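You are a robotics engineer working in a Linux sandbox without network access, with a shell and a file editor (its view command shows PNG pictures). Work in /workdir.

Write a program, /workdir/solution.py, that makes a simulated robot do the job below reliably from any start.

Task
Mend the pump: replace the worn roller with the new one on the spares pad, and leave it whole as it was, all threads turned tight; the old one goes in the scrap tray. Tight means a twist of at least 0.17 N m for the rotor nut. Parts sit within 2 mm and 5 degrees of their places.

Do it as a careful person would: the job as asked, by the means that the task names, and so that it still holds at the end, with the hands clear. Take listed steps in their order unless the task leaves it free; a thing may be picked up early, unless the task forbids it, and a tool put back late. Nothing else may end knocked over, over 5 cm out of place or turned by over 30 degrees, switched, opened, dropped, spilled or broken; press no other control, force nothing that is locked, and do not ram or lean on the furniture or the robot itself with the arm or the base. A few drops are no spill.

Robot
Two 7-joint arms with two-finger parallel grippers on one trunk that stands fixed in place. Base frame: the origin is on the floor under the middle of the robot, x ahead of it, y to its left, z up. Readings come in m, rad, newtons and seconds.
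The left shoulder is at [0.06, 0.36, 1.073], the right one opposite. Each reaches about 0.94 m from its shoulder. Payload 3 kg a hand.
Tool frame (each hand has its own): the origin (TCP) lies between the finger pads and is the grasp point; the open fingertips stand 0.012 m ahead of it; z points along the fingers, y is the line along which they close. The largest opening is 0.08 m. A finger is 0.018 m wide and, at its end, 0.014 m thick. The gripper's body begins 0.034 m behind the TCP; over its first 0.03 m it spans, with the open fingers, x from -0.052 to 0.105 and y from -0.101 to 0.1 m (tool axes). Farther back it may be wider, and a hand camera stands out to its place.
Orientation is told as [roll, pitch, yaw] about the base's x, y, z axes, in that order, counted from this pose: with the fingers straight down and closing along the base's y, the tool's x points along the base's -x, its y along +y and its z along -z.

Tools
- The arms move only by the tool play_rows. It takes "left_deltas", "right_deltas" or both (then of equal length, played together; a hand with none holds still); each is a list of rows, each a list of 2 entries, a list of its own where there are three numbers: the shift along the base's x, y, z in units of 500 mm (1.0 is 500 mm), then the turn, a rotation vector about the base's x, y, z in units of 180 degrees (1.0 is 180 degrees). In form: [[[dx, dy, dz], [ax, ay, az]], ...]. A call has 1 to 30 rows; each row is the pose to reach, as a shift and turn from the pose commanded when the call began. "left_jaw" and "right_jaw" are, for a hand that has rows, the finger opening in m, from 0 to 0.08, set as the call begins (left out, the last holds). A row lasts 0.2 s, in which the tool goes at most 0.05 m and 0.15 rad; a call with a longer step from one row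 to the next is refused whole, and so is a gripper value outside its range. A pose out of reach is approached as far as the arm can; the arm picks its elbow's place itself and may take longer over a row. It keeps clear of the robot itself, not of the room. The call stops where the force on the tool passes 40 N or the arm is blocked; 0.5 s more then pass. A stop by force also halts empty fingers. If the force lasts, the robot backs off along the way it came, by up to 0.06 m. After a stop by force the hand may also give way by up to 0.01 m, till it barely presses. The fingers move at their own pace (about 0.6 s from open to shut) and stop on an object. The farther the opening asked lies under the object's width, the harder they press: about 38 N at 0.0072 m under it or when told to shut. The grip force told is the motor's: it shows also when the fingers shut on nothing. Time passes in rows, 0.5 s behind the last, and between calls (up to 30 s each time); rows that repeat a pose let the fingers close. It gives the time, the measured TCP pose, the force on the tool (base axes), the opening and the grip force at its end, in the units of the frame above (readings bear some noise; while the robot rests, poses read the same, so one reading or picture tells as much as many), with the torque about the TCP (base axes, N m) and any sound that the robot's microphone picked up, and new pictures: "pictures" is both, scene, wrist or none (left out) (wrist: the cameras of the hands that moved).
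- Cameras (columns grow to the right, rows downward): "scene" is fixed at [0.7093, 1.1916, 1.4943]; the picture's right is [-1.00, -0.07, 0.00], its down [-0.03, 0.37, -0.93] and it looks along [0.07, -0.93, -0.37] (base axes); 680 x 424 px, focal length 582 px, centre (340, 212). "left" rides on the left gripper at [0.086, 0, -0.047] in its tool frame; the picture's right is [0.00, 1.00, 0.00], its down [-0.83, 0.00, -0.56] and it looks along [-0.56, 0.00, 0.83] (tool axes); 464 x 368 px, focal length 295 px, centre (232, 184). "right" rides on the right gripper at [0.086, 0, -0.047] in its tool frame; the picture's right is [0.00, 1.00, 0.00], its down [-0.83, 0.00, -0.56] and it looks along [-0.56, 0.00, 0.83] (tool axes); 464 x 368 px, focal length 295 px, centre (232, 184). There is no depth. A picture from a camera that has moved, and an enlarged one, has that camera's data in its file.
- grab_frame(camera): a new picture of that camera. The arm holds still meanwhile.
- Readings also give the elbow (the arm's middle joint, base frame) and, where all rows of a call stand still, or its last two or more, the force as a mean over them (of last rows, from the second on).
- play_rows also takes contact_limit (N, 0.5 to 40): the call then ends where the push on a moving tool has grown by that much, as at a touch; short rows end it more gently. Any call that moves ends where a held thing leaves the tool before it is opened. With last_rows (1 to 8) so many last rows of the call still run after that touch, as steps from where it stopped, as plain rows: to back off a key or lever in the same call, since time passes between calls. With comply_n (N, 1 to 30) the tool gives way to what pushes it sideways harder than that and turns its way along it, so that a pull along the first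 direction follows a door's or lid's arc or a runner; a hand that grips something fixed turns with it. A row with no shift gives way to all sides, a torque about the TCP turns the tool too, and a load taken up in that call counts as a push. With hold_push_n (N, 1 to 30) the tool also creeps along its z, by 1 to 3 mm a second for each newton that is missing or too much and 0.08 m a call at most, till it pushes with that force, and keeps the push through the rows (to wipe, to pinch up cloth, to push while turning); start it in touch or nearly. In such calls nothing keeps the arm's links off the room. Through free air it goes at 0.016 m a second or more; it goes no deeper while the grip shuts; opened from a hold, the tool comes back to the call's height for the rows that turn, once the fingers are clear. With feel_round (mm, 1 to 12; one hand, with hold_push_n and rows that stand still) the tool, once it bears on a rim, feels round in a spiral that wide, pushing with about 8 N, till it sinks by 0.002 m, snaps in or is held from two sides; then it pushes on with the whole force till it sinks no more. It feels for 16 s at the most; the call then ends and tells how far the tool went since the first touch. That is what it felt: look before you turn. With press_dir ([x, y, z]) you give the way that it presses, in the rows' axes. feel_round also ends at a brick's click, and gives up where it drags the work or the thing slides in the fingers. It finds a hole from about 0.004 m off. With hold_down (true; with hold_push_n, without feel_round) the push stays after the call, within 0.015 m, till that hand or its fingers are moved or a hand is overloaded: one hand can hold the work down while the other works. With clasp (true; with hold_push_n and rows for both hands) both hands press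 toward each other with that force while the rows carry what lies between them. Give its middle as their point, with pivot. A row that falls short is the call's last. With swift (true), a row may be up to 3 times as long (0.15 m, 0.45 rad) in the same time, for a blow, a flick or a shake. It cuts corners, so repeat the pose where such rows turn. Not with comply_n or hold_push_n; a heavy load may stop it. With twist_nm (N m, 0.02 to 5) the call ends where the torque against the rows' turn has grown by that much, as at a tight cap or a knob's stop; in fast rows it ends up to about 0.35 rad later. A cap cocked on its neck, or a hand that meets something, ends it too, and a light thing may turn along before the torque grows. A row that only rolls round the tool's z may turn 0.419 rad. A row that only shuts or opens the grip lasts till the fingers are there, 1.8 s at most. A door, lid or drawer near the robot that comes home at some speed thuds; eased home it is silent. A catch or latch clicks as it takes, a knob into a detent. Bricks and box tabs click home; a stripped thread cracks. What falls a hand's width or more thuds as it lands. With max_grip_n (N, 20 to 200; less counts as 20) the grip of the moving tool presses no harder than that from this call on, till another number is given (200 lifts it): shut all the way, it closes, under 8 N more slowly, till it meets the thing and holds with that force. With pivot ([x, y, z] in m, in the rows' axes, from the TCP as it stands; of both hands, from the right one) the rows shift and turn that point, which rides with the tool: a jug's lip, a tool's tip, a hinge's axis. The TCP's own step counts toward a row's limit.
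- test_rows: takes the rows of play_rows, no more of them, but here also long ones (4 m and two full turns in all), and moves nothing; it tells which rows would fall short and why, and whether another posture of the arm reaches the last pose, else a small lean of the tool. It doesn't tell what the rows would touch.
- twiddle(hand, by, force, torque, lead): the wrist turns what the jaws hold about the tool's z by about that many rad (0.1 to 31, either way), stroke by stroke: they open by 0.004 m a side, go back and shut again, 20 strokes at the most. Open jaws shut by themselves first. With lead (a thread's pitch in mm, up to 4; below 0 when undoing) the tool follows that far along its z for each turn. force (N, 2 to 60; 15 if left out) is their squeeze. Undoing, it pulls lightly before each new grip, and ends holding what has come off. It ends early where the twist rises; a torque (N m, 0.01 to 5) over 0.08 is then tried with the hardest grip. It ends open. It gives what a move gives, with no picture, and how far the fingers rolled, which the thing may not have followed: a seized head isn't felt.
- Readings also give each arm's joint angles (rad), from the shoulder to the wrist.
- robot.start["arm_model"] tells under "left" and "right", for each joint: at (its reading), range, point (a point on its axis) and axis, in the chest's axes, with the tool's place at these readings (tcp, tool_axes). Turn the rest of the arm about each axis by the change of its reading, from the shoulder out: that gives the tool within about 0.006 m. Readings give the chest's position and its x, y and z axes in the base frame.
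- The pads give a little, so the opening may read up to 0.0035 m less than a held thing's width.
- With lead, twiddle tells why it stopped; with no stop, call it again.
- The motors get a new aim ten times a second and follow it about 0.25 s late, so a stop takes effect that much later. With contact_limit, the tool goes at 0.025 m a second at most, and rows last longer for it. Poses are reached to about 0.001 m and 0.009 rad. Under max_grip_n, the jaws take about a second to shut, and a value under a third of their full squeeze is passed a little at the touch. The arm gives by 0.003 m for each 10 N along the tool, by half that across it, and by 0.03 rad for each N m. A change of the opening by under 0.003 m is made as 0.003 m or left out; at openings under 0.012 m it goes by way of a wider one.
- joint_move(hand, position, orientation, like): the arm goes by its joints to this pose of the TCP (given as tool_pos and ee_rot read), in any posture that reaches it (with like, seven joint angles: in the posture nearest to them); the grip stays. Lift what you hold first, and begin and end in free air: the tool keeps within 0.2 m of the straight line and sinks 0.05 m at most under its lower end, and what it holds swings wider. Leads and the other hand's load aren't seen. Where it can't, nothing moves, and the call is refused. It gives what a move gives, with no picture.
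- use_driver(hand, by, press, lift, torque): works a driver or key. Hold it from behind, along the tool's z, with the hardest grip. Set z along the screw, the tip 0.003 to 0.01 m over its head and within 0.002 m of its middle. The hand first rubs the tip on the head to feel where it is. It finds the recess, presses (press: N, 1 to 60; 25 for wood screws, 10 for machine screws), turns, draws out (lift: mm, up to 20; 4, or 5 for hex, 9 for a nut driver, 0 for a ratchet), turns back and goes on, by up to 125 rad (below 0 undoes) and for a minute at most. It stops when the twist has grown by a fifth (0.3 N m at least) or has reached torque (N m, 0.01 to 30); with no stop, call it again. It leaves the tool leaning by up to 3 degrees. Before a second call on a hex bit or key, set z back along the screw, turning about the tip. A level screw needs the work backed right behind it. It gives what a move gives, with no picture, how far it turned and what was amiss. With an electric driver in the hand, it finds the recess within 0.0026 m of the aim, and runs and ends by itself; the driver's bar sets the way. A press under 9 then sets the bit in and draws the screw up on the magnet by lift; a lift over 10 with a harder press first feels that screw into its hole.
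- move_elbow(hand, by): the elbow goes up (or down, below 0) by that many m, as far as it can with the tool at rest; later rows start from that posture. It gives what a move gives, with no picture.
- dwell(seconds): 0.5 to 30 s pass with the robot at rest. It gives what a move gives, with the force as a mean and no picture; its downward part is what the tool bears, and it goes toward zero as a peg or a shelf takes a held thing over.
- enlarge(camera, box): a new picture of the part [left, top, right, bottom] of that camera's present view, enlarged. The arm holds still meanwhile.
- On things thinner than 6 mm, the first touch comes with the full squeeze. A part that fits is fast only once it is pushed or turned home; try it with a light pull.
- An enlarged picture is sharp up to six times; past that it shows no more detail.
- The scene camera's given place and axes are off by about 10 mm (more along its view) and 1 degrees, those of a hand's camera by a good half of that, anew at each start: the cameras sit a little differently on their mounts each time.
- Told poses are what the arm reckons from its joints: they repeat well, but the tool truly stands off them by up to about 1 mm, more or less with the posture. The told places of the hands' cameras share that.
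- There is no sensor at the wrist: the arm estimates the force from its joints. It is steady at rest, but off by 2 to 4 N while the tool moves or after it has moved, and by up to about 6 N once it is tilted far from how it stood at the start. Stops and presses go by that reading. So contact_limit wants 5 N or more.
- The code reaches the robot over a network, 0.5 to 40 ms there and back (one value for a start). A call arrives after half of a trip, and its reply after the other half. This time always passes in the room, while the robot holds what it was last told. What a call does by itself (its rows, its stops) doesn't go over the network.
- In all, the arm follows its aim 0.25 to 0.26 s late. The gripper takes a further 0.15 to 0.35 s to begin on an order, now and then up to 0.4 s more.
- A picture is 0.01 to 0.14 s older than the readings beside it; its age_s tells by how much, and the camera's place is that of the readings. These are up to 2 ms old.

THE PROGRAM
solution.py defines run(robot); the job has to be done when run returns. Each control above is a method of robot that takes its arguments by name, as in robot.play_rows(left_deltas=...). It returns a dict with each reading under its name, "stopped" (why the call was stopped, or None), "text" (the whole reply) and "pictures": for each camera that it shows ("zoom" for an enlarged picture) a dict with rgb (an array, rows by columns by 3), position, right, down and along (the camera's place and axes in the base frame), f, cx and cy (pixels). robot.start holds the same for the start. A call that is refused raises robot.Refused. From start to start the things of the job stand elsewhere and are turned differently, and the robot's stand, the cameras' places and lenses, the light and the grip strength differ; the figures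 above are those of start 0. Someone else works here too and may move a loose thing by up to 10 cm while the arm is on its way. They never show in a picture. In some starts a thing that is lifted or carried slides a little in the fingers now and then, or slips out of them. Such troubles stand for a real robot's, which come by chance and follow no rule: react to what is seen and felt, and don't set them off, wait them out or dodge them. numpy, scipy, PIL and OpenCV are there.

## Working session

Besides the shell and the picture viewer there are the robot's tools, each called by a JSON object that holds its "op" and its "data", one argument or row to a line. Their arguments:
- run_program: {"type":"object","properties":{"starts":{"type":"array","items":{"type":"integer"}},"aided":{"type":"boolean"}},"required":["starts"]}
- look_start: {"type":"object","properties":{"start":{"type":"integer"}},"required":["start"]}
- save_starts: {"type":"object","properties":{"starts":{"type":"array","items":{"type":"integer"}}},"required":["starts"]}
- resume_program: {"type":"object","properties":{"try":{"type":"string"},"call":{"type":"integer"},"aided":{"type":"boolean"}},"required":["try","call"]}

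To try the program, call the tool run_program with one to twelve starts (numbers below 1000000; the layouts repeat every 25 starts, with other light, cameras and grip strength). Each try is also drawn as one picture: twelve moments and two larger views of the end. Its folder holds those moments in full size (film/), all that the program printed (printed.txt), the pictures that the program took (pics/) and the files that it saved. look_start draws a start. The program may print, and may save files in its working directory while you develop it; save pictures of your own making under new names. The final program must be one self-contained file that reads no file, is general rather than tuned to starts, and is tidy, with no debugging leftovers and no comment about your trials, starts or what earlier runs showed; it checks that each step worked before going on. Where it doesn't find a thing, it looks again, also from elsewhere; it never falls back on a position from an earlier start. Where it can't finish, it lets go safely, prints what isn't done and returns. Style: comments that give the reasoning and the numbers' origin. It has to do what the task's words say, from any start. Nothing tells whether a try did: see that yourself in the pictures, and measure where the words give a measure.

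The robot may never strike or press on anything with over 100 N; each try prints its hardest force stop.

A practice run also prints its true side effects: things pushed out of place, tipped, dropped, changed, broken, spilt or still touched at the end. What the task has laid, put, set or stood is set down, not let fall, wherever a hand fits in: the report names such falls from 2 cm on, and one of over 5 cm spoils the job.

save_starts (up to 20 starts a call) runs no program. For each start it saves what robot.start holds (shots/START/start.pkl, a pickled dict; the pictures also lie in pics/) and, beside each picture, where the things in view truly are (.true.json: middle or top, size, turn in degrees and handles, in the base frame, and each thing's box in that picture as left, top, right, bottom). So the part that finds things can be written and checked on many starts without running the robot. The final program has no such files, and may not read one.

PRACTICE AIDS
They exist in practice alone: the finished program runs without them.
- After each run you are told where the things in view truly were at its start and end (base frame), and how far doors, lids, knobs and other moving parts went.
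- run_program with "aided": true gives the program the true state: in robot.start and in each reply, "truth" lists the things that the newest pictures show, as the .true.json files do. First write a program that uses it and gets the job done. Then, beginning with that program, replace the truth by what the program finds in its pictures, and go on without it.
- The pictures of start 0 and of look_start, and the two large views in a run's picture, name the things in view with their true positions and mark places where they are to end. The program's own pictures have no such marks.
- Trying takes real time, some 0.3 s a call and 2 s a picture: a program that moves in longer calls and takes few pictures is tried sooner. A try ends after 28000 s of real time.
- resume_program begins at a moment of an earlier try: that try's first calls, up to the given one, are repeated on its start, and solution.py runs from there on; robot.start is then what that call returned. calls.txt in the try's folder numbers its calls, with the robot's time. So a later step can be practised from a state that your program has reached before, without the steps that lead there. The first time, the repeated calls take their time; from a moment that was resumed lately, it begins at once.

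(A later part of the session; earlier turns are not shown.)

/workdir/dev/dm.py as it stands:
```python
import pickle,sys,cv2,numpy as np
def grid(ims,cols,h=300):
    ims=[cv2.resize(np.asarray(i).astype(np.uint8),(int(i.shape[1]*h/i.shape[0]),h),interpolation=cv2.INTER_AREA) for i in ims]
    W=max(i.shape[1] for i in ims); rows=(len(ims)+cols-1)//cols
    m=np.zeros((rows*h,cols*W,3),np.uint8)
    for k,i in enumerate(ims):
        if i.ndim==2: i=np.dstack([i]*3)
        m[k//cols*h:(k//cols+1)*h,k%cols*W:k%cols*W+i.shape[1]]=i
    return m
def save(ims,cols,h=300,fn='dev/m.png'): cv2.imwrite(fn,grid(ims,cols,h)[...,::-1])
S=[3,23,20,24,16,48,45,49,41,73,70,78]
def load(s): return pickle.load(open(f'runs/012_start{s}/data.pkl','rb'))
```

```bash
cd /workdir; sed -n 1060,1420p dev/sol.py
```

```text
        # Any slant means a second grip later, and the hand may lean 60 degrees at most.
        costs = (abs(wrap(slants, np.pi) if part.reversible else slants) + 0.3 * (slants != 0) + 40 * backs
                 + 0.02 * attitudes.magnitude() + np.where(wrists[:, 2] < 0.5, np.inf, 0))
        best = self.best_pose(hand, part, costs, (points, attitudes))
        return points[best], attitudes[best]

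    def choose_grip(self, part):
        """Plan a grip for the hand at work or else the other. A part that has rolled to a wall is taken by its ends."""
        for hand in sorted(self.hands, key=lambda hand: hand is not self.hand):
            for part.endwise in {False, part.tumbles}:
                with suppress(Crowded):
                    pose = self.plan_grip(hand, part)
                    self.use(hand)
                    return pose
        raise Crowded(part)

    def plan_drag(self, part):
        """The TCP and attitude at which shut fingertips bear on a part's top, and the way to pull it into the open.

        The way may lead over a step of a few millimetres, but not off the pump or the table; a part on its side would
        roll out from under the fingers, so it goes only along its axis. What counts is the room that is gained: up to
        4 cm from anything for the fingers, and up to 11 cm from tall things for the hand.
        """
        grid, foot = self.grid, 2 * part.middle[2] - part.top - self.bench
        steps = self.heights(part) - foot
        headings, lengths = pairings(YAWS, (0.015, 0.03, 0.05, 0.08))
        ways = lengths[:, None] * towards(headings)
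        paths = part.middle + ways[:, None] * np.linspace(0, 1, 12)[:, None]
        widths = grid.read(grid.room((steps > 0.005) | (steps < -0.02) | ~self.table), paths)
        rooms = grid.read(2 * np.minimum(grid.room(steps > 0.005), 0.04) + np.minimum(grid.room(steps > 0.04), 0.11),
                          paths)
        gains = rooms[:, -1] - rooms[:, 0]
        # The part may begin in touch with something, but has to get clear of it as it goes.
        needed = np.minimum(widths[:, :1] + 0.2 * distance(paths, part.middle), part.radius) - 0.002
        useful = ((gains > 0.005) & (widths >= needed).all(axis=1)
                  & ((abs(part.axis[2]) > 0.7) | (abs(towards(headings) @ part.axis) > 0.9)))
        # The hand leans a little or much, and bears on the part with the lower edge of the fingertips.
        yaws, pitches, sideways = pairings(YAWS, np.radians((-30, -15, -2, 2, 15, 30, 45)), (-0.01, 0, 0.01))
        attitudes = Rotation.from_euler("ZY", np.c_[yaws, pitches])
        tips = np.c_[0.008 * np.sign(pitches), sideways, np.full(len(yaws), -FINGERTIP)]
        points = np.r_[part.middle[:2], part.top] - attitudes.apply(tips)
        i, j = pairings(np.flatnonzero(useful), np.arange(len(points)))
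        rubbing = np.maximum(part.radius + 0.001 - widths, 0).mean(axis=1)
        costs = ((3 * lengths + 500 * rubbing - 20 * gains)[i]
                 + (0.5 * abs(pitches) + 20 * abs(sideways) + 0.02 * abs(yaws))[j])
        poses = [(points[j] + share * ways[i], attitudes[j]) for share in (0, 0.5, 1)]
        best = self.best_pose(self.hand, part, costs, *poses, width=-JAW_MARGIN)
        return points[j[best]], attitudes[j[best]], ways[i[best]]

    def plan_rest(self, part, grip, spots, prices):
        """The spot and the hand's attitude at which to set a part down, upright if the grip allows it.

        A roller may stand on either end. A part rights itself from well inside its tipping angle (37 degrees for a
        roller, 45 for the nut). Otherwise it is laid on its side or, failing that, upside down. So that each new grip
        turns it further, the next one is planned along, leaning as far as the bench lets the hand: 45 degrees with the
        camera up, 30 with it down.
        """
        yaws, pitches, sides, leans = pairings(YAWS, np.radians(np.arange(-60, 61, 5)), (0, np.pi),
                                               np.radians((0, 45, -30)))
        attitudes = Rotation.from_euler("ZY", np.c_[yaws, pitches])
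        axes = (attitudes * grip.attitude).apply(UP)
        if part.reversible:
            axes *= np.where(axes[:, 2:] < -0.5, -1, 1)
        tilts = angle_between(axes, UP)
        upright = tilts < (0.6 if part is self.nut else 0.4)
        lying = part.tumbles & (abs(tilts - np.pi / 2) < 0.27)
        headings = np.where(lying, np.arctan2(axes[:, 1], axes[:, 0]), yaws)
        rests = np.where(lying[:, None], towards(headings), np.sign(axes[:, 2:]) * UP)
        retakes = Rotation.from_euler("ZY", np.c_[headings + sides, leans])
        slants = angle_between(retakes.apply(UP), rests)
        useful = (upright | lying | (tilts > np.pi - 0.1)) & ((leans == 0) | (slants < angle_between(UP, rests)))
        i, j = pairings(np.arange(len(spots)), np.flatnonzero(useful))
        costs = 0.02 * (abs(yaws) + abs(pitches)) + 2 * angle_between(axes, rests) + ~upright + 3 * slants
        middles = spots[i] + UP * part.half_height(axes[j])[:, None]
        pads = spots[i] + (UP * part.half_height(rests)[:, None]
                           + rests * (part.grip_height - PAD_MIDDLE - part.height / 2))[j]
        best = self.best_pose(self.hand, part, costs[j] + prices[i],
                              (middles - attitudes[j].apply(grip.middle), attitudes[j]),
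                              (pads + retakes[j].apply(UP * FINGERTIP), retakes[j]))
        return spots[i[best]], attitudes[j[best]]

    def plan_parking(self, part):
        """Free spots for a part, and a cost for each.

        A good spot is near the pump, in reach of the hand that will refit the part, away from the table's border, and
        far enough from the other things for the hand to get at each (farther for the tall guard).
        """
        heights, grid = self.heights(part, planned=True), self.grid
        spots = []
        for floor, ground, margin in ((0, self.bare, part.radius + 0.008),
                                      (PAD_TOP, self.pad, max(0.025, 0.7 * part.radius))):
            fits = (grid.room(~ground) > margin) & (grid.room(heights > floor + 0.001) > part.radius + 0.008)
            spots.append(np.insert(self.places[::7, ::7][fits[::7, ::7]], 2, self.bench + floor, axis=1))
        spots = np.concatenate(spots)
        if not len(spots):
            raise Stuck(f"there is no room on the bench for the {part.name}")
        others = [other.spot if other in self.fitted else other.place for other in self.parts if other is not part]
        others = [place for place in (*others, self.rotor.place) if place is not None]
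        others += [self.tray_middle()] if self.tray.any() else []
        apart = part.radius + (0.13 if part is self.guard else 0.06)
        spare = np.max([hand.spare_reach(spots + UP * (part.height + 0.04)) for hand in self.pump_hands()], axis=0)
        costs = (distance(spots, self.rotor.place) + (spare < 0.005) * (1 - 30 * spare)
                 + 4 * np.maximum(0.07 - grid.read(grid.room(~self.table), spots), 0)
                 + 5 * sum(np.maximum(apart - distance(spots, place), 0) for place in others))
        # All of the cheapest are kept and ever fewer of the others, since turning a part may need a far, open spot.
        chosen = np.argsort(costs)[np.unique(np.geomspace(1, len(costs), 300).astype(int)) - 1]
        return spots[chosen], costs[chosen]

    # ------------------------------------------------------------ finding parts

    def view_point(self, part):
        """From this height over a part the camera sees it whole, beside the fingers."""
        return np.r_[part.middle[:2], max(part.top + 0.055, self.safe_level())]

    def close_up(self, part, doubt):
        reach = np.abs(part.rims[..., :2]).max()
        return self.hand.look_at(part.place + part.axis * part.rims[..., 2].mean(), reach + doubt + 0.012)

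    def measure(self, part, doubt):
        """Correct a part's place from one picture, its height and tilt being known. Returns whether it is there."""
        doubts = (doubt, doubt, 0, 0, 0, 0.15 * part.keyed)
        match, _, place, attitude = fit([self.close_up(part, doubt)], part, part.place, part.attitude, doubts)
        print(f"M {part.name} {np.round(place, 4)} d{np.round((place - part.place)[:2] * 1000, 1)} yaw {lean_and_yaw(attitude)[1]:.3f} q{match:.2f}")  #DEV
        if match >= MATCH:
            part.place, part.attitude = place, attitude
        return match >= MATCH

    def examine(self, part):
        """Find a part's whole pose near its believed place, from two views 90 degrees apart, if it is there."""
        x, y, _ = self.rotor.place - part.middle
        # Close to the pump, the camera is turned to the outer side, so that the pump does not hide the part.
        heading = np.clip(np.arctan2(y, x), -1.2, 1.2) * (0.06 < np.hypot(x, y) < 0.14)
        point = self.view_point(part)
        inward = (self.hand.shoulder - point) / distance(self.hand.shoulder, point) * (1, 1, 0)
        point += inward * np.clip(-self.hand.spare_reach(point), 0, 0.07)
        views = []
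        for yaw in (0.8, -0.8):
            self.travel(point, about_z(heading + yaw), jaw=0.08)
            views.append(self.close_up(part, 0.018))
        return self.recognise(part, views)

    def likely_poses(self, part, views):
        """Yield (match, place, attitude) for the part as standing, as tilted and as lying in four directions."""
        level, spin, pivot = about_z(part.yaw), THIRD / 2 * part.keyed, part.rims[..., 2].mean() * UP
        guesses = [(level, 0), (level, 0.55)]
        if part not in (self.guard, self.rotor):
            guesses += [(Rotation.from_euler("ZY", (heading, 1.4)), 0.45) for heading in np.arange(4) * np.pi / 4]
        for attitude, tilt in guesses:
            start = part.place + part.attitude.apply(pivot) - attitude.apply(pivot)
            *_, place, attitude = fit(views, part, start, attitude, (0.016, 0.016, 0.016, tilt, tilt, spin))
            # The nut and the plate look much the same either way up, so both ways are fitted closely and compared.
            twins = [(place, attitude), (place + 2 * attitude.apply(pivot), attitude * FLIP)]
            twins = [fit(views, part, *pose, (0.004, 0.004, 0.004, tilt / 3, tilt / 3, spin / 4))
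                     for pose in twins[:2 if part in (self.nut, self.plate) else 1]]
            *_, place, attitude = max(twins, key=lambda twin: twin.evidence)
            self.last_log.append("/".join(f"{100 * t.match:.0f}:{t.evidence:.0f}" for t in twins))  #DEV
            if attitude.apply(UP)[2] > 0.99:
                place, attitude = place + attitude.apply(pivot) - pivot, about_z(lean_and_yaw(attitude)[1])
            # A fit that is free to tilt always matches a little better, which is allowed for.
            yield max(twin.match for twin in twins) - 0.06 * (tilt > 0), place, attitude

    def recognise(self, part, views):
        """Take the best likely pose in which the part neither floats nor sinks. Returns whether there is one."""
        heights = self.heights(part)
        support = self.grid.swell(heights * self.table, part.radius + 0.004)
        best = MATCH + 0.05, None, None
        self.last_log = []  #DEV
        for match, place, attitude in self.likely_poses(part, views):
            middle = place + attitude.apply(UP) * part.height / 2
            foot = middle[2] - part.half_height(attitude.apply(UP)) - self.bench
            sunk = (place + attitude.apply(part.rims[:, 0, :3]))[:, 2].min() < self.bench - 0.007
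            match -= 0.3 * (sunk or foot > self.grid.read(support, middle) + 0.006)
            if match > best[0]:
                floor = self.grid.read(heights, middle)
                stands = abs(attitude.apply(UP)[2]) > 0.99 and abs(floor - foot) < 0.006
                best = match, middle + UP * (floor - foot) * stands, attitude
            if best[0] > 0.72:  # most of the outline fits, so the other poses need no trying
                break
        match, middle, attitude = best
        print(f"E {part.name}", *self.last_log, middle is not None and (np.round(middle, 4), np.round(attitude.apply(UP), 2)))  #DEV
        if middle is None:
            return False
        # The two sound rollers in the pump look just like the new one.
        if part is self.new and np.linalg.norm(self.pins()[1:] + UP * part.height / 2 - middle, axis=1).min() < 0.015:
            return False
        if part.reversible and attitude.apply(UP)[2] < 0:
            attitude = attitude * FLIP
        part.put(middle, attitude)
        return True

    def candidates(self, part, views, earlier):
        """Up to five places in reach that look like the part, the likeliest first."""
        grid = Grid(self.origin + (0.03, 0, 0), (0.5, 1.0), 0.0015)
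        places = grid.places()
        above = np.insert(places, 2, self.bench + 0.1, axis=2).reshape(-1, 3)
        spare = np.max([hand.spare_reach(above) for hand in self.hands], axis=0).reshape(grid.shape)
        allowed = self.grid.read(self.grid.room(self.table) < 0.04, places) & (spare > -0.1)
        # It may rest on the bench, on the tray, or on any level of the pump.
        feet = self.bench + np.array([0, 0.015, 0.03, 0.05, 0.063, 0.08, 0.095, 0.11])
        scores = [likeness(views, grid, part, foot) for foot in feet]
        if part is self.new:
            for other in self.parts[:-1]:
                allowed &= distance(places, other.middle) > other.radius + 0.005
            allowed &= distance(places[:, :, None], self.pins()[1:]).min(axis=2) > 0.012
        if earlier and part is self.new:
            feet = np.r_[feet, self.bench, self.bench + 0.05]
            scores += [2 * novelty(earlier, grid, foot + part.radius) for foot in feet[-2:]]
        floor = self.bench + self.grid.read(self.grid.swell(self.heights(part) * self.table, part.radius), places)
        scores = np.array([score * (allowed & (score > 0.2) & (foot < floor + 0.02))
                           for score, foot in zip(scores, feet)])
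        # At first, what lies near its last place is preferred.
        if part is self.lost and not earlier:
            scores /= 1 + distance(places, part.place) / 0.2
        found = []
        while len(found) < 5 and scores.any():
            found.append(np.r_[grid.peak(scores.max(axis=0)), feet[scores.max(axis=(1, 2)).argmax()]])
            print(f"C {part.name} {np.round(found[-1], 3)} {scores.max():.2f}")  #DEV
            scores[:, distance(places, found[-1]) < 0.025] = 0
        return found

    def search(self, part):
        """Look for a part round its last place, then over one half of the bench, then over the other."""
        self.lost, last = part, part.place
        views = [self.look_from(self.at(last - (0.05, 0, 0), 0.3), yaw) for yaw in (-1, 0, 1)]
        earlier, tried = {}, []
        for hand in (None, *sorted(self.hands, key=lambda hand: hand.side * (self.origin[1] - last[1]))):
            if hand:
                earlier.update(zip(self.look_round(hand), self.first_views[hand]))
            for place in self.candidates(part, views + list(earlier), earlier) + [self.seat_of(part), last]:
                if all(np.linalg.norm(place - other) > 0.012 for other in tried):
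                    tried.append(place)
                    part.place, part.attitude = place, about_z(part.yaw)
                    self.choose_hand(place)
                    if self.examine(part):
                        self.lost = None
                        return
        part.place = last
        raise Stuck(f"the {part.name} is not to be found")

    def locate(self, part):
        """Find a loose part: where it is believed to be, or else anywhere."""
        # By leaning the hand, an arm gains about 7 cm of reach; only beyond that is the other one called.
        if self.hand.spare_reach(part.place + UP * part.grip_height) < -0.07:
            self.choose_hand(part.place)
        if part is self.lost or not self.examine(part):
            self.search(part)

    def measure_pump(self, true_up=True):
        """Measure the pump's axis and the rotor's turn on the topmost part. It stands loose, so each step does so.

        Once for each hand, it is also measured with the hand turned half round. An error of the camera's mount turns
        with the hand, so half of the difference is that error.
        """
        hand = self.hand
        top = next((part for part in (self.guard, self.nut, self.plate) if part in self.fitted), self.rotor)
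        yaw, places = wrap(self.rotor.yaw, THIRD), []
        for turn in [np.pi] * (true_up and not hand.trued) + [0]:
            self.travel(self.view_point(top), about_z(yaw + turn), jaw=0.08)
            if not self.measure(top, 0.014):
                if not self.examine(top):
                    self.search(top)
                self.place_pump(top.place, (top if top.keyed else self.rotor).yaw)
                raise Mishap("the pump is not quite where it was")
            places.append(top.place)
        if len(places) == 2:
            error = (hand.whole_attitude * hand.attitude.inv()).apply(places[0] - places[1]) / 2
            print("true", np.round(error * 1000, 2))  #DEV
            hand.camera.mount[:3] += hand.whole_view.told_axes.inv().apply(error)
            hand.trued = True
        self.place_pump(np.mean(places, axis=0), (top if top.keyed else self.rotor).yaw)
        self.pump_hand = hand

    # ------------------------------------------------------------ handling parts

    def gauge(self, part, doubt=0.012, force=10):
        """Feel the height of a part's top with the fingers nearly shut, after pressing on it with this force."""
        hand, top = self.hand, part.place + UP * (part.height + FINGERTIP)
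        self.travel(top + UP * doubt, hand.aim, jaw=0.012)
        if hand.feel_to(top - UP * doubt):
            hand.press(force)
        level = hand.tcp[2] - FINGERTIP
        print(f"G {part.name} {level:.4f} {hand.reading.get('heard')}")  #DEV
        hand.move(top + UP * doubt)
        return level

    def close_on(self, part, opening=0.0):
        """Shut the fingers, and check by their opening that they hold the part: the pads give by up to 3.5 mm."""
        hand = self.hand
        hand.set_jaws(opening)
        if not (part.width - 0.004 < hand.read("finger_gap") < part.width + 0.003 and hand.read("finger_force") > 5):
            print("gap", hand.read("finger_gap"), hand.read("finger_force"))  #DEV
            self.release(part)
            raise Mishap(f"the fingers missed the {part.name}")

    def release(self, part):
        self.hand.holding = None
        self.hand.set_jaws(part.width + JAW_MARGIN)
        part.endwise = False

    def pick(self, part):
        """Take a part off the pump or up from where it lies."""
        if part not in self.fitted:
            self.locate(part)
        # A nut that has dropped back onto the shaft may have caught the thread again, so it has to be undone.
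        if part is self.nut and distance(part.place, self.rotor.place) < 0.004:
            return self.unscrew()
        if part in self.fitted:
            point, attitude = part.place + UP * part.grip_height, about_z(wrap(self.rotor.yaw, np.pi))
        else:
            point, attitude = self.choose_grip(part)
        hand, back, offset = self.hand, attitude.apply(UP), point - part.place
        self.travel(point + back * STAND_OFF, attitude, jaw=part.width + JAW_MARGIN)
        # Someone may have moved it meanwhile. But if this look fails twice where the part has just been seen from
        # above, then it is this look that is at fault, as in deep shade.
        if not self.measure(part, 0.005) and np.linalg.norm(part.middle - self.missed_at) > 0.003:
            self.missed_at = part.middle
            raise Mishap(f"the {part.name} is no longer where it was")
        point = part.place + offset
        hand.settle(point + back * (FINGERTIP + 0.011))
        if hand.feel_to(point, force=10) and np.linalg.norm(hand.tcp - point) > 0.003:
            raise Bumped(f"the fingers met something at the {part.name}")
        self.close_on(part)
        self.take(part, point)

    def take(self, part, point):
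        """Note how the gripped part sits in the hand, and lift it: straight off its pin or shaft, if it is on one."""
        hand = self.hand
        hand.holding = part
        self.grip = Grip(hand.aim.inv().apply(part.middle - point), hand.aim.inv() * part.attitude)
        self.strays = [stray for stray in self.strays if stray is not part]
        if part in self.fitted:
            self.fitted.remove(part)
            hand.move(self.at(hand.tcp, part.entry + 0.004 + part.grip_height))
        self.rise()

    def set_down(self, part, spots, prices):
        """Lower the held part until it touches, and only then let go."""
        spot, attitude = self.plan_rest(part, self.grip, spots, prices)
        hand, resting = self.hand, attitude * self.grip.attitude
        middle = spot + UP * part.half_height(resting.apply(UP))
        point = middle - attitude.apply(self.grip.middle)
        self.travel(point + UP * 0.018, attitude)
        hand.feel_to(point - UP * 0.008)
        if hand.tcp[2] > point[2] + 0.013:
            raise Bumped(f"the {part.name} did not come to rest where it should")
        if resting.apply(UP)[2] > 0.9:
            middle, resting = spot + UP * part.height / 2, about_z(lean_and_yaw(resting)[1])
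        part.put(middle, resting)
        part.spot = None
        self.release(part)
        self.rise()

    def hand_over(self, part):
        """Turn a face-down plate over: one hand holds it up on edge, and the other takes it by its hub from behind."""
        giver, taker = sorted(self.hands, key=lambda hand: hand is not self.hand)
        meeting = self.at((self.rotor.place[0] - 0.15, 0), 0.32)  # between the shoulders, well above everything
        facing = Rotation.from_euler("x", -giver.side * np.pi / 2)
        giver.move(np.r_[giver.tcp[:2], meeting[2]])
        giver.move(meeting, facing)
        giver.settle(meeting)
        middle, attitude = meeting + facing.apply(self.grip.middle), facing * self.grip.attitude
```

```bash
cd /workdir; sed -n 1420,1760p dev/sol.py
```

```text
        middle, attitude = meeting + facing.apply(self.grip.middle), facing * self.grip.attitude
        axis = attitude.apply(UP)
        point = middle + axis * (part.grip_height - part.height / 2)
        crosswise = Rotation.from_euler("ZYZ", (np.arctan2(axis[1], axis[0]), np.pi / 2, np.pi))
        taker.move(point + axis * 0.07, crosswise, jaw=part.diameter + JAW_MARGIN)
        taker.settle(point + axis * 0.025)
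        taker.feel_to(point, force=10)
        self.hand, giver.holding = taker, None
        part.put(middle, attitude)
        self.take(part, point)
        try:
            taker.set_jaws(0)
        finally:
            giver.set_jaws(0.08)
            giver.move(meeting - axis * 0.06)
            self.withdraw(giver)

    def park(self, part):
        if part.face_down:
            self.hand_over(part)
        self.set_down(part, *self.plan_parking(part))

    def twist_in_hand(self, part):
        """The held plate's turn against the hand: the grip may twist it, and its holes allow under 2 degrees."""
        hand, attitude = self.hand, self.hand.attitude * self.grip.attitude
        place = hand.tcp - UP * part.grip_height
        match, _, _, fitted = fit([hand.look_at(place, 0.05)], part, place, attitude, (0.004, 0.004, 0.007, 0, 0, 0.2))
        print(f"H {np.degrees(lean_and_yaw(attitude.inv() * fitted)[1]):.1f} {np.round((_ - place) * 1000, 1)} q{match:.2f}")  #DEV
        return wrap(lean_and_yaw(fitted if match >= MATCH else attitude)[1] - hand.yaw)

    def lower_onto_pump(self, part, attitude):
        """Bring the held part down onto its pin or shaft, by feel.

        A push of 12 N lets the chamfers draw it in. The nut gets that only while it stands on the shaft's tip, not
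        once it has met the thread. A part that stops over 1 cm short has missed.
        """
        hand, seated = self.hand, self.seat_of(part) + UP * (part.height / 2 - self.grip.middle[2])
        above = seated + UP * (part.entry + self.bench - self.seat_of(part)[2] + 0.01)
        self.travel(above, attitude)
        if part.keyed:
            attitude = about_z(hand.yaw + wrap(self.rotor.yaw - self.twist_in_hand(part) - hand.yaw, THIRD))
        hand.settle(above, attitude)
        for _ in range(3):
            if not hand.feel_to(seated - UP * 0.006):
                raise Mishap(f"the {part.name} met nothing at its seat")
            touched = hand.tcp[2]
            if part is not self.nut or touched > seated[2] + 0.003:
                hand.press(12)
            print(f"L {part.name} {(touched - seated[2]) * 1000:.1f} {(hand.tcp[2] - seated[2]) * 1000:.1f}")  #DEV
            if hand.tcp[2] < seated[2] + 0.002 or hand.tcp[2] > touched - 0.001:
                break
        # If the roller still stands on top of its pin, the hand feels round for the bore.
        if hand.tcp[2] > seated[2] + 0.01 and part is self.new:
            hand.press(12, feel_round=3)
            print("FEEL", hand.reading["stopped"], hand.tcp - seated)  #DEV
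        if hand.tcp[2] > seated[2] + 0.01:
            raise Mishap(f"the {part.name} stopped {(hand.tcp[2] - seated[2]) * 1000:.0f} mm short of its seat")

    def let_go_on_pump(self, part):
        self.release(part)
        self.fitted.append(part)
        self.place_pump(self.rotor.place, self.rotor.yaw)

    def check_seated(self, part):
        """Feel whether a fitted part stands at its height, within the 2 mm that the job allows.

        The guard snaps in under some 24 N. Until then it stands only 1 mm proud, so without the sound of the snap its
        height has to be nearly exact. A roller would be just as high beside its pin, so it is also looked at.
        """
        hand = self.hand
        proud = self.gauge(part, force=30 if part is self.guard else 10) - self.bench - part.seat - part.height
        if part is self.guard:
            fault = abs(proud) > (0.0018 if "snap" in hand.heard else 0.0005)
        else:
            fault = abs(proud) > 0.0018
        if part is self.new and not fault:
            self.measure_pump()
            fault = not self.measure(part, 0.004) or distance(part.place, self.seat_of(part)) > 0.003
        if fault:
            self.fitted.remove(part)
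            self.strays.append(part)
            part.place = part.place + UP * proud
            raise Mishap(f"the {part.name} is not home on its seat")

    # ------------------------------------------------------------ the nut's thread

    def comes_free(self):
        """Pull the gripped nut by 3 mm. A free nut follows; on its thread, only the arm gives, by under 1 mm."""
        start = self.hand.tcp[2]
        self.hand.shift(0.003, 2)
        free = self.hand.tcp[2] - start > 0.0015
        print(f"pull {(self.hand.tcp[2] - start) * 1000:.1f} {self.hand.read('wrist_force')[2]}")  #DEV
        self.hand.shift(-0.003, 2)
        return free

    def grip_nut(self, roll, opening=0.0):
        """Wind the open hand to this angle of the wrist, and take the nut where it stands on the shaft."""
        hand, nut = self.hand, self.nut
        nut.place, nut.attitude = self.seat_of(nut), about_z(0)
        point = nut.place + UP * nut.grip_height
        if np.linalg.norm(hand.tcp - point) > 0.008:
            self.travel(point + UP * (FINGERTIP + 0.008), about_z(0), jaw=nut.width + JAW_MARGIN)
            hand.move(point, contact_limit=10)
        hand.roll(roll - hand.wrist_roll, 0)
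        hand.settle(point)
        self.close_on(nut, opening)
        return point

    def unscrew(self):
        """Undo the nut in strokes of the wrist's whole range, rising with the thread, until it comes free."""
        low, high = self.hand.roll_range + (0.2, -0.2)
        for _ in range(2 * THREAD_TURNS + 3):
            point = self.grip_nut(low)
            turns = min((high - low) / (2 * np.pi), self.engaged)
            self.hand.roll(high - low, turns * PITCH)
            self.engaged -= turns
            if self.engaged <= 0 and self.comes_free():
                return self.take(self.nut, point)
            self.release(self.nut)
        raise Stuck("the rotor nut does not come off")

    def start_thread(self):
        """Set the nut on the shaft and give it one stroke, then check by a pull that it has caught."""
        hand, nut = self.hand, self.nut
        low, high = hand.roll_range + (0.2, -0.2)
        self.engaged = 0
        self.travel(self.at(self.rotor.place, 0.16), about_z(0))
        hand.roll(high - hand.wrist_roll, 0)
        self.lower_onto_pump(nut, hand.aim)
        hand.shift(-0.001)  # a light push, so that the thread takes
        turns = (high - low) / (2 * np.pi)
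        hand.roll(low - high, -turns * PITCH)
        if self.comes_free():
            raise Mishap("the rotor nut did not take the thread")
        self.engaged = turns
        self.let_go_on_pump(nut)

    def tighten(self):
        """Run the nut down with a light grip to half a turn short of its seat, then turn it tight.

        The torque reading is uncertain by as much as the 0.17 N m that is asked, so the fingers serve as a slipping
        clutch: at their full 32 to 45 N they slip on the nut at about 0.01 N m per newton, which is twice that and does
        the thread no harm. After each such stroke a short, slow one checks that the nut resists, and the nut counts as
        tight once it has done so twice running.
        """
        hand, nut = self.hand, self.nut
        low, high = hand.roll_range + (0.2, -0.2)
        while self.engaged < THREAD_TURNS - 0.6:
            turns = min((high - low) / (2 * np.pi), THREAD_TURNS - 0.5 - self.engaged)
            self.grip_nut(high, nut.width - 0.004)
            hand.roll(-2 * np.pi * turns, -turns * PITCH)
            self.release(nut)
            self.engaged += turns
        resisted = False
        for _ in range(8):
            self.grip_nut(high - 0.8)
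            hand.roll(-2.8, 0, step=0.1)
            self.release(nut)
            self.close_on(nut)
            stopped = hand.roll(-0.7, 0, step=0.05, twist_nm=0.25)
            print(f"T {0:.2f} {stopped[:60]} f{hand.read('finger_force')} {hand.read('torque')[2]}")  #DEV
            self.release(nut)
            self.engaged = THREAD_TURNS
            if resisted and stopped:
                return
            resisted = bool(stopped)
        raise Mishap("the rotor nut does not come tight")

    # ------------------------------------------------------------ the steps

    def take_off(self, part):
        if part in self.fitted:
            self.choose_hand(self.rotor.place, self.pump_hands())
            self.measure_pump()
            self.pick(part)
            self.park(part)

    def spot_worn_roller(self):
        """Name the rotor's turn so that its first pin is the one that carries the brown, scored roller."""
        view = self.look_from(self.at(self.rotor.place - (0.03, 0, 0), 0.2))
        grid = Grid(self.rotor.place, (0.16, 0.16), 0.001)
        wear = grid.read(likeness([view], grid, self.worn, self.worn.place[2]), self.pins())
        print("W", np.round(wear, 2))  #DEV
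        self.place_pump(self.rotor.place, self.rotor.yaw + THIRD * wear.argmax())

    def scrapped(self):
        """Find the worn roller, once it is off its pin, and tell whether it is in the tray."""
        if self.worn in self.fitted:
            return False
        self.locate(self.worn)
        return self.in_tray(self.worn)

    def scrap_worn(self):
        """Stand the worn roller in the middle of the tray, and look that it is there."""
        worn = self.worn
        self.find_tray()
        if self.scrapped():
            return
        if worn in self.fitted:
            self.choose_hand(self.tray_middle(), self.pump_hands())
            self.measure_pump()
            self.spot_worn_roller()
        self.pick(worn)
        self.set_down(worn, self.tray_middle()[None], np.zeros(1))
        self.find_tray()
        if not self.scrapped():
            raise Mishap("the worn roller is not in the scrap tray")

    def put_on(self, part):
        """Fit a part. It must be held straight, by the hand that measured the pump; any other grip only parks it."""
        # What lies under it may have come off again, to make room for a part that fell into the pump.
        under = {self.plate: self.new, self.nut: self.plate}.get(part)
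        if under and under not in self.fitted:
            self.put_on(under)
        if part not in self.fitted:
            self.choose_hand(part.place, self.pump_hands())
            self.measure_pump()
            self.pick(part)
            if not (self.grip.straight and self.hand is self.pump_hand):
                raise Mishap(f"the {part.name} has to be set down and taken squarely")
            self.hand.heard = ""
            if part is self.nut:
                self.start_thread()
            else:
                yaw = wrap(self.rotor.yaw, np.pi)
                # The plate and the guard go back turned as they were, or a third of a turn on if the wrist needs it.
                if not part.tumbles:
                    yaw = wrap(self.rotor.yaw, THIRD) - lean_and_yaw(self.grip.attitude)[1]
                    if not self.hand.reaches(self.seat_of(part) + UP * part.grip_height, about_z(yaw)):
                        yaw = wrap(yaw, THIRD)
                self.lower_onto_pump(part, about_z(yaw))
                self.let_go_on_pump(part)
        if part is self.nut:
            self.tighten()
        self.check_seated(part)

    def drag_clear(self, part):
        """Pull a part into the open. A push of 7 N takes it along, as the fingers grip better than the bench."""
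        self.choose_hand(part.place)
        point, attitude, way = self.plan_drag(part)
        self.travel(point + UP * 0.025, attitude, jaw=0)
        self.hand.feel_to(point - UP * 0.008)
        self.hand.go(self.hand.tcp + way, None, 0.004, hold_push_n=7, press_dir=[0, 0, -1])
        print("D", np.round(way * 1000), np.round((self.hand.tcp - point) * 1000), self.hand.reading["stopped"])  #DEV
        self.rise()
        part.place = part.place + way

    def clear_away_from(self, part):
        """Have the part's nearest neighbour parked elsewhere: for a small part, that may be the pump's topmost one.

        Beyond 12 cm nothing is in the hand's way, and it is no use to move the same neighbour twice.
        """
        staying = self.strays + self.cleared + self.fitted[:-1 if part.tumbles else None]
        gaps = {other: distance(other.middle, part.middle) - other.radius
                for other in self.parts if other not in staying and not self.in_tray(other)}
        if min(gaps.values(), default=np.inf) > 0.12:
            raise Stuck(f"the {part.name} lies where the hand can't get at it")
        self.cleared.append(min(gaps, key=gaps.get))
        self.strays.append(self.cleared[-1])

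    def recover(self, mishap):
        """Get back to a state from which any step can begin: the hand empty and high, and every loose part parked."""
        hand = self.hand
        if isinstance(mishap, Bumped):
            self.bumps.append((hand.tcp, hand.attitude))
        if isinstance(mishap, Slipped):
            self.lost = part = hand.holding
            self.release(part)
            part.place, part.attitude = self.at(hand.tcp, 0), about_z(0 if part.face_down else part.yaw)
            self.strays += [part] * (part is not self.worn)  # the worn roller goes straight on to the tray
        self.rise()
        if isinstance(mishap, Crowded) and not hand.holding:
            self.strays += [mishap.part] * (mishap.part not in self.strays)
            try:
                self.drag_clear(mishap.part)
            except Crowded:
                self.clear_away_from(mishap.part)
        while self.hand.holding or self.strays:
            if not self.hand.holding:
                self.pick(self.strays[-1])
            self.park(self.hand.holding)

    def attempt(self, step, *arguments):
        """Do a step, recovering after each mishap. A dropped part can take several attempts to stand upright again."""
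        mishap = None
        for _ in range(20):
            try:
                if mishap:
                    self.recover(mishap)
                return step(*arguments)
            except Mishap as error:
                print(f"Trying again: {error}.")
                mishap = error
        raise Stuck(str(mishap))

    def stand_clear(self):
        """Set down whatever is still held, over the table, and draw the hand back."""
        hand = self.hand or self.hands[0]
        try:
            if hand.holding:
                nearest = self.grid.peak(np.where(self.table, -distance(self.places, hand.tcp), -np.inf))
                hand.move(np.r_[nearest, hand.tcp[2]])
                hand.go(self.at(nearest, 0), None, 0.005, contact_limit=7)
                self.release(hand.holding)
            self.withdraw(hand)
        except (Mishap, self.robot.Refused) as reason:
            hand.holding = None
            print(f"The hand could not be drawn back: {reason}.")

    def steps(self):
        return [("find the pump and the things round it", self.survey),
                ("take the guard off", self.take_off, self.guard),
                ("undo the rotor nut", self.take_off, self.nut),
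                ("take the rotor plate off", self.take_off, self.plate),
                ("put the worn roller in the scrap tray", self.scrap_worn),
                ("fit the new roller", self.put_on, self.new),
                ("refit the rotor plate", self.put_on, self.plate),
                ("refit and tighten the rotor nut", self.put_on, self.nut),
                ("refit the guard", self.put_on, self.guard)]


def run(robot):
    job = Job(robot)
    robot.job = job  #DEV
    steps = job.steps()
    try:
        while steps:
            robot.tag = steps[0][0]  #DEV
            job.attempt(*steps[0][1:])
            steps.pop(0)
        print("The pump is mended.")
    except Exception as reason:  # whatever stops the job, the hand must not be left holding a part
        if not isinstance(reason, (Stuck, robot.Refused)): raise  #DEV
        print(f"Stopped: {reason}. Not done: {'; '.join(step[0] for step in steps)}.")
    job.stand_clear()
```

```bash
cd /workdir; cat dev/sum.sh dev/lg.sh; dev/sum.sh 047; cat dev/rec.py
```

```text
#!/bin/bash
# one line of mishaps per start
for f in runs/$1_*/log.txt; do echo -n "${f:14:3}: "; grep -E "Trying|DROP|Stopped|Error|UNWIND|FEEL" $f | sed -E 's/^ *([0-9]+) +[0-9.]+ /\1 /; s/Trying again: (the )?//; s/(rotor|new) //; s/has to be set down.*/REGRIP/; s/slipped out.*/SLIP/; s/is no longer.*/MOVED/; s/DROP.*//; s/\.$//' | awk 'NF>1' | cut -c1-50 | tr '\n' ';'; echo; done
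#!/bin/bash
# compact log from the last drop/slip on: dev/lg.sh RUN [from-call] [lines]
f=runs/$1/log.txt; a=${2:-$(grep -E "DROP|slipped" $f | tail -1 | awk '{print $1-1}')}; echo "== $1"
awk -v a=${a:-0} '$1>=a' $f | awk '$3=="C"{if($1==c)next; c=$1} {print}' | sed -E 's/ +/ /g; s/array\(//g; s/^ ?([0-9]+) [0-9.]+/\1/; s/Trying again/!!/; s/0\.([0-9]{2}) /.\1 /g' | cut -c1-135 | head -${3:-16}
262: 162 worn roller SLIP;194 roller SLIP;260 there is no room for the hand at the roller;272 roller MOVED;297 fingers missed the roller;399 roller REGRIP;421 roller MOVED;449 FEEL stopped in row 8 (right hand): it sank an;505 nut SLIP;521 nut MOVED;
263: 186 roller REGRIP;187 roller SLIP;315 nut SLIP;
264: 168 worn roller SLIP;229 roller SLIP;257 there is no room for the hand at the roller;257 Stopped: the roller lies where the hand can't ;
265: 166 worn roller SLIP;197 roller SLIP;234 UNWIND [-2.145  0.874  2.344  2.138 -0.583  1.;303 Stopped: the roller is not to be found. Not do;
266: 163 worn roller SLIP;223 roller SLIP;297 roller REGRIP;321 FEEL stopped in row 8 (left hand): it sank and;378 nut SLIP;
267: 169 worn roller SLIP;203 roller SLIP;294 FEEL stopped in row 8 (left hand): it sank and;349 nut SLIP;371 nut SLIP;
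268: 163 there is no room for the hand at the worn roll;164 worn roller SLIP;224 roller SLIP;377 nut SLIP;
269: 168 there is no room for the hand at the worn roll;169 worn roller SLIP;193 there is no room for the hand at the worn roll;241 there is no room for the hand at the worn roll;269 there is no room for the hand at the worn roll;298 there is no room for the hand at the worn roll;354 roller SLIP;455 nut SLIP;494 nut SLIP;552 Stopped: the nut is not to be found. Not done:;


import pickle, builtins, traceback
SAB=None
REPLAY=None
class Rec:
    def __init__(s,robot):
        s.r=robot; s.start=robot.start; s.Refused=robot.Refused; s.log=[]; s.tag=''; s.out=[]; s.t=0; s.done=set(); s.z0=None; s.up=False
        s.rng=np.random.default_rng((0 if REPLAY else int(np.asarray(robot.start['pictures']['left']['rgb']).sum()))+(SAB or {}).get('seed',0))
    def sabotage(s,k):
        h=s.job.hand; p=h and h.holding
        if not p: s.z0=None; s.up=False; return
        if s.z0 is None: s.z0=h.tcp[2]
        key=h.name+'_deltas'; rows=k.get(key)
        if rows is None or s.tag in s.done or not any(n in p.name for n in SAB['parts']) or 'hold_push_n' in k or k.get('contact_limit',99)<12: return
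        if 'well' in SAB:
            if not any(t in s.tag for t in SAB['well']) or np.hypot(*rows[-1][0][:2])<0.05: return
            s.done.add(s.tag); J=s.job; a=s.rng.choice([-1,1])*s.rng.uniform(1.8,2.3); to=J.at(J.rotor.place+s.rng.uniform(*SAB['r'])*towards(a),0.15)
            if distance(h.tcp,J.rotor.place)>0.05: to[2]=max(to[2],h.tcp[2])
            r=dict(h.reading)
            for goal in (to,J.at(to,SAB.get('h',0.125))):
                d=goal-np.array(r[h.name+'_tool_pos']); n=2+int(np.linalg.norm(d)/0.02); r=s.r.play_rows(**{key:[[list(d*(i+1)/n/0.5),[0,0,0]] for i in range(n)]})
            r=dict(s.r.play_rows(**{key:[[[0,0,0],[0,0,0]]]*3,h.name+'_jaw':p.width+0.012})); r['stopped']='left the tool'; print('DROP',p.name,np.round(to-J.rotor.place,3)); return r
        for i,(sh,_) in enumerate(rows):
            s.up=s.up or h.tcp[2]+sh[2]*0.5>s.z0+0.03
            if s.up and s.rng.random()<SAB['p']:
                s.done.add(s.tag); kk=dict(k); kk[key]=rows[:i+1]; s.r.play_rows(**kk)
                R=lambda r:Rotation.from_rotvec(np.array(r)*np.pi)
                rest=[[list(np.subtract(a,rows[i][0])),list((R(b)*R(rows[i][1]).inv()).as_rotvec()/np.pi)] for a,b in rows[i+1:i+4]] or [[[0,0,0],[0,0,0]]]*3
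                r=dict(s.r.play_rows(**{key:rest,h.name+'_jaw':p.width+0.012})); r['stopped']='left the tool'
                print('DROP',p.name,np.round(np.array(r[h.name+'_tool_pos'])-s.job.at(s.job.rotor.place,p.grip_height),3)); return r
    def __getattr__(s,n):
        f=getattr(s.r,n)
        def call(**k):
            r=(SAB and n=='play_rows' and s.sabotage(k)) or f(**k)
            h=s.job.hand
            s.log.append(dict(call=n,tag=s.tag,args=k,rep=r,mount=h and h.camera.mount.copy(),white=h and h.camera.white)); s.t=r.get('t',s.t); return r
        return call
TN={'new roller':'roller','guard':'pump guard'}
_rec=Job.recognise
def _recognise(s,part,views):
    R=s.robot; g=(part.place.copy(),part.attitude); floor=s.grid.read(s.heights(part),part.middle); ok=_rec(s,part,views)
    T=[t for t in R.log[-1]['rep'].get('truth') or [] if t['name']==TN.get(part.name,part.name) and 'centre' in t]
    if part is s.new: T=[t for t in T if min(distance(t['centre'],p) for p in s.rotor.place+s.rotor.attitude.apply(PINS[1:]))>0.004]
    R.log[-1]['exam']=dict(name=part.name,guess=g,floor=floor,bench=s.bench,truth=T,ok=ok)
    if T: print('   true',T[0]['centre'],'tilt',T[0]['tilt'],'yaw',T[0]['yaw'],'ok' if ok else 'REJECTED')
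    return ok
Job.recognise=_recognise
_run=run
def rebuild(run,n):
    """the job as the run's own code left it after n calls, re-classed to the present code"""
    import types,sys
    src=open('/workdir/runs/%s/solution.py'%run).read().split('import pickle, builtins, traceback')[0]
    old=types.ModuleType('old'); sys.modules['old']=old; exec(src,old.__dict__); old.print=lambda *a:None
    D=pickle.load(open('/workdir/runs/%s/data.pkl'%run,'rb')); L=D['log'][:n]
    class End(BaseException): pass
    class P:
        start=D['start']; i=0
        class Refused(Exception): pass
        def __getattr__(s,name):
            def f(**k):
                if s.i>=len(L): raise End()
                l=L[s.i]; s.i+=1; assert l['call']==name,(s.i,l['call'],name); return l['rep']
            return f
    p=P()
    try: old.run(p)
    except End: pass
    J=p.job; fresh=Job(p)
    for o in [J,J.grid,J.grip,J.rotor,*J.parts,*J.hands,*[h.camera for h in J.hands],*[h.whole_view for h in J.hands],*sum(J.first_views.values(),[])]:
        if o is not None: o.__class__=globals()[type(o).__name__]
    for a,b in zip(J.parts+[J.rotor],fresh.parts+[fresh.rotor]): a.colour,a.rims,a.blob=b.colour,b.rims,b.blob
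    for a,b in zip([J]+J.hands,[fresh]+fresh.hands):
        for k,v in vars(b).items(): a.__dict__.setdefault(k,v)
    return J,p.tag,D['start']
def _resume(R):
    J,tag,R.start=rebuild(*REPLAY); R.job=J
    for o in [J]+J.hands: o.robot=R
    steps=J.steps(); steps=steps[[s[0] for s in steps].index(tag):]; first=[1]
    def step(f,*a):
        if first: first.pop(); raise Mishap('resumed')
        f(*a)
    try:
        for s in steps: R.tag=s[0]; J.attempt(step,*s[1:])
        print("The pump is mended.")
    except Stuck as e: print('Stopped',e)
    J.stand_clear()
if REPLAY: _run=_resume
def run(robot):
    global print
    R=Rec(robot); import faulthandler; F=open('live.txt','w',buffering=1); faulthandler.enable(F)
    def print(*a):
        m=' '.join(str(x) for x in a); R.out.append('%3d %5.1f %s'%(len(R.log),R.t,m)); R.log and R.log[-1].setdefault('said',[]).append(m)
        F.write(R.out[-1]+'\n')
        if m.startswith(('Stopped','The pump','The hand')): builtins.print(m[:110])
    try: _run(R)
    except Exception: R.out.append(traceback.format_exc()); builtins.print(traceback.format_exc()[-300:])
    finally:
        import resource; R.out.append('999 rss %d MB'%(resource.getrusage(0).ru_maxrss/1024))
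        pickle.dump(dict(start=R.start,log=R.log),open('data.pkl','wb')); open('log.txt','w').write('\n'.join(R.out)+'\n')
```

```bash
cd /workdir; dev/lg.sh 047_start269 140 70
```

```text
== 047_start269
141 P rotor plate [0.708 0.199 0.892] [0. 0. 0.] [0.708 0.199 0.897] [0. 0. 0.] cost .23 0.23
156 M rotor [0.753 0.0191 0.9334] d[ 0.4 -0.4] yaw 0.000 q0.91
158 W [ .61 -.04 -0.03]
161 M worn roller [0.7245 0.0191 0.9334] d[-0.4 -0. ] yaw 0.000 q0.76
168 !!: there is no room for the hand at the worn roller.
168 P worn roller [0.834 0.207 0.897] [0. 0. 0.] [0.834 0.207 0.902] [180. 0. 0.] cost .20 0.20
168 DROP worn roller [0.081 0.188 0.135]
169 !!: the worn roller slipped out of the fingers.
185 C worn roller [0.818 0.151 .87 ] 0.55
189 E worn roller 32:15 72:28 58:17 72:28 70:28 69:28 ([0.8204, 0.1457, 0.8796]), [ 0.18, -0.98, 0.02]))
189 true [0.82, 0.146, 0.881] tilt 90 yaw -170.0 ok
193 E worn roller 34:13 72:28 52:17 71:28 71:28 70:27 ([0.8204, 0.1459, 0.8804]), [ 0.17, -0.99, 0.02]))
193 true [0.82, 0.146, 0.881] tilt 90 yaw -170.0 ok
193 !!: there is no room for the hand at the worn roller.
193 P worn roller [0.819 0.138 0.903] [-100. -2. 0.] [0.812 0.178 0.903] [-100. -2. 0.] [0.805 0.217 0.903] [-100. -2. 0.] cost -1.78 -
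197 D [-14. 79. 0.] [-13. 79. -1.] None
202 E worn roller 35:10 77:28 50:16 73:27 77:28 76:27 ([0.813 , 0.2048, 0.8795]), [-0.2 , 0.98, 0.02]))
202 true [0.813, 0.205, 0.88] tilt 90 yaw -169.0 ok
202 P worn roller [0.811 0.215 0.887] [100. 34. -2.] cost 1.64 1.64
205 M worn roller [0.8154 0.1914 0.8792] d[-0.4 0.3] yaw 1.749 q1.00
211 P worn roller [0.823 0.202 0.899] [-50. -40. 0.] [0.826 0.199 0.902] [-50. 0. 0.] cost .80 0.80
228 E worn roller 95:29 ([0.8223, 0.202 , 0.8844]), [0., 0., 1.]))
228 true [0.822, 0.203, 0.884] tilt 180 yaw -33.0 ok
232 E worn roller 97:29 ([0.8218, 0.2022, 0.8844]), [0., 0., 1.]))
232 true [0.822, 0.203, 0.884] tilt 180 yaw -33.0 ok
232 P worn roller [0.822 0.202 0.897] [0. 0. 0.] cost .28 0.28
235 M worn roller [0.8217 0.2021 0.8704] d[-0.1 -0.2] yaw -0.869 q0.84
241 !!: there is no room for the hand at the worn roller.
241 P worn roller [0.834 0.207 0.897] [0. 0. 0.] [0.834 0.207 0.902] [0. 0. 0.] cost .20 0.20
258 E worn roller 97:29 ([0.8339, 0.2083, 0.8844]), [0., 0., 1.]))
258 true [0.834, 0.209, 0.884] tilt 180 yaw -33.0 ok
262 E worn roller 97:29 ([0.8339, 0.2082, 0.8844]), [0., 0., 1.]))
262 true [0.834, 0.209, 0.884] tilt 180 yaw -33.0 ok
262 P worn roller [0.834 0.208 0.897] [0. 0. 0.] cost .28 0.28
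265 M worn roller [0.8341 0.2078 0.8704] d[ 0.1 -0.4] yaw -0.869 q0.94
269 !!: there is no room for the hand at the worn roller.
269 P worn roller [0.834 0.207 0.897] [0. 0. 0.] [0.834 0.207 0.902] [0. 0. 0.] cost .20 0.20
286 E worn roller 97:30 ([0.835 , 0.2066, 0.8844]), [0., 0., 1.]))
286 true [0.835, 0.207, 0.884] tilt 180 yaw -33.0 ok
290 E worn roller 97:29 ([0.8349, 0.2067, 0.8844]), [0., 0., 1.]))
290 true [0.835, 0.207, 0.884] tilt 180 yaw -33.0 ok
290 P worn roller [0.835 0.207 0.897] [0. 0. 0.] cost .28 0.28
293 M worn roller [0.8347 0.2064 0.8704] d[-0.2 -0.3] yaw -0.869 q0.87
298 !!: there is no room for the hand at the worn roller.
298 P worn roller [ 0.674 -0.087 0.897] [60. 0. 0.] [ 0.674 -0.087 0.902] [60. 0. 0.] cost .20 0.20
313 E worn roller 96:32 ([ 0.6754, -0.0872, 0.8844]), [0., 0., 1.]))
313 true [0.675, -0.086, 0.884] tilt 180 yaw 26.0 ok
317 E worn roller 96:32 ([ 0.6754, -0.0876, 0.8844]), [0., 0., 1.]))
317 true [0.675, -0.086, 0.884] tilt 180 yaw 26.0 ok
317 P worn roller [ 0.675 -0.088 0.897] [70. 0. 0.] cost .30 0.30
320 M worn roller [ 0.6751 -0.088 0.8704] d[-0.2 -0.4] yaw 0.178 q0.81
326 P worn roller [ .72 -0.181 0.901] [0. 0. 0.] [ .72 -0.181 0.906] [180. 0. 0.] cost .00 0.00
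339 E worn roller 93:29 ([ 0.7221, -0.1816, 0.8884]), [0., 0., 1.]))
339 true [0.722, -0.18, 0.888] tilt 180 yaw -44.0 ok
343 M rotor [0.7533 0.0191 0.9334] d[0.3 0. ] yaw 0.001 q0.91
347 E new roller 86:21 ([0.651 , 0.1244, 0.8844]), [0., 0., 1.]))
347 true [0.651, 0.125, 0.884] tilt 0 yaw 158.0 ok
347 P new roller [0.651 0.124 0.897] [-10. 0. 0.] cost .28 0.28
350 M new roller [0.6504 0.1243 0.8704] d[-0.6 -0.1] yaw 0.000 q0.78
353 DROP new roller [-0.103 0.106 0.133]
354 !!: the new roller slipped out of the fingers.
362 C new roller [0.627 0.115 .87 ] 0.43
366 E new roller 92:23 ([0.6278, 0.1143, 0.8844]), [0., 0., 1.]))
366 true [0.628, 0.115, 0.884] tilt 0 yaw 156.0 ok
366 P new roller [0.628 0.114 0.897] [0. 0. 0.] cost .28 0.28
369 M new roller [0.6275 0.1142 0.8704] d[-0.4 -0.1] yaw 0.000 q0.81
375 P new roller [0.683 0.123 0.897] [-70. 0. 0.] [0.683 0.123 0.902] [-70. 0. 0.] cost .17 0.17
382 M rotor [0.7529 0.019 0.9334] d[-0.3 -0.1] yaw 0.004 q0.87
386 E new roller 88:19 ([0.6833, 0.1225, 0.8844]), [0., 0., 1.]))
386 true [0.683, 0.123, 0.884] tilt 0 yaw 86.0 ok
```

```bash
cd /workdir; awk '$1>=225' runs/047_start264/log.txt | cut -c1-170; cat dev/t_p.py
```

```text
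228 401.0 DROP new roller [0.012 0.134 0.134]
229 403.6 Trying again: the new roller slipped out of the fingers.
237 413.1 C new roller [0.707 0.113 0.95 ] 0.18
237 413.1 C new roller [0.744 0.123 0.885] 0.18
237 413.1 C new roller [0.724 0.084 0.92 ] 0.16
237 413.1 C new roller [0.698 0.158 0.965] 0.14
237 413.1 C new roller [0.906 0.131 0.87 ] 0.10
241 418.3 E new roller 32:14 34:17 36:16 45:13 34:15 37:16 False
241 418.3    true [0.724, 0.28, 0.881] tilt 90 yaw -50.0 REJECTED
245 427.7 E new roller 32:9 38:11 41:15 42:14 32:10 37:14 False
245 427.7    true [0.724, 0.28, 0.881] tilt 90 yaw -50.0 REJECTED
249 436.8 E new roller 59:21 63:21 31:12 37:11 38:11 40:16 (array([0.7178, 0.0956, 0.9451]), array([0., 0., 1.]))
249 436.8    true [0.724, 0.28, 0.881] tilt 90 yaw -50.0 REJECTED
253 445.9 E new roller 75:27 (array([0.7172, 0.1433, 0.9462]), array([0., 0., 1.]))
253 445.9    true [0.724, 0.28, 0.881] tilt 90 yaw -50.0 REJECTED
257 452.9 E new roller 30:7 48:9 58:12 35:10 43:12 35:7 (array([0.8934, 0.1297, 0.8917]), array([ 0.89, -0.04,  0.45]))
257 452.9    true [0.724, 0.28, 0.881] tilt 90 yaw -50.0 ok
257 452.9 Trying again: there is no room for the hand at the new roller.
257 452.9 Stopped: the new roller lies where the hand can't get at it. Not done: fit the new roller; refit the rotor plate; refit and tighten the rotor nut; refit the gua
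999 rss 432 MB
import sys,pickle; sys.path.insert(0,'dev')
from dm import save
D=pickle.load(open(f'runs/{sys.argv[1]}/data.pkl','rb')); a,b=int(sys.argv[2]),int(sys.argv[3])
ims=[(i+1,p['rgb']) for i,l in enumerate(D['log']) if a<=i+1<=b for p in (l['rep'].get('pictures') or {}).values()]
print([i for i,_ in ims]); save([m for _,m in ims],int(sys.argv[4]) if len(sys.argv)>4 else 3,int(sys.argv[5]) if len(sys.argv)>5 else 300)
```

```bash
cd /workdir; python3 dev/t_p.py 047_start264 229 257 4 330
```

```text
[233, 235, 237, 239, 241, 243, 245, 247, 249, 251, 253, 255, 257]
```

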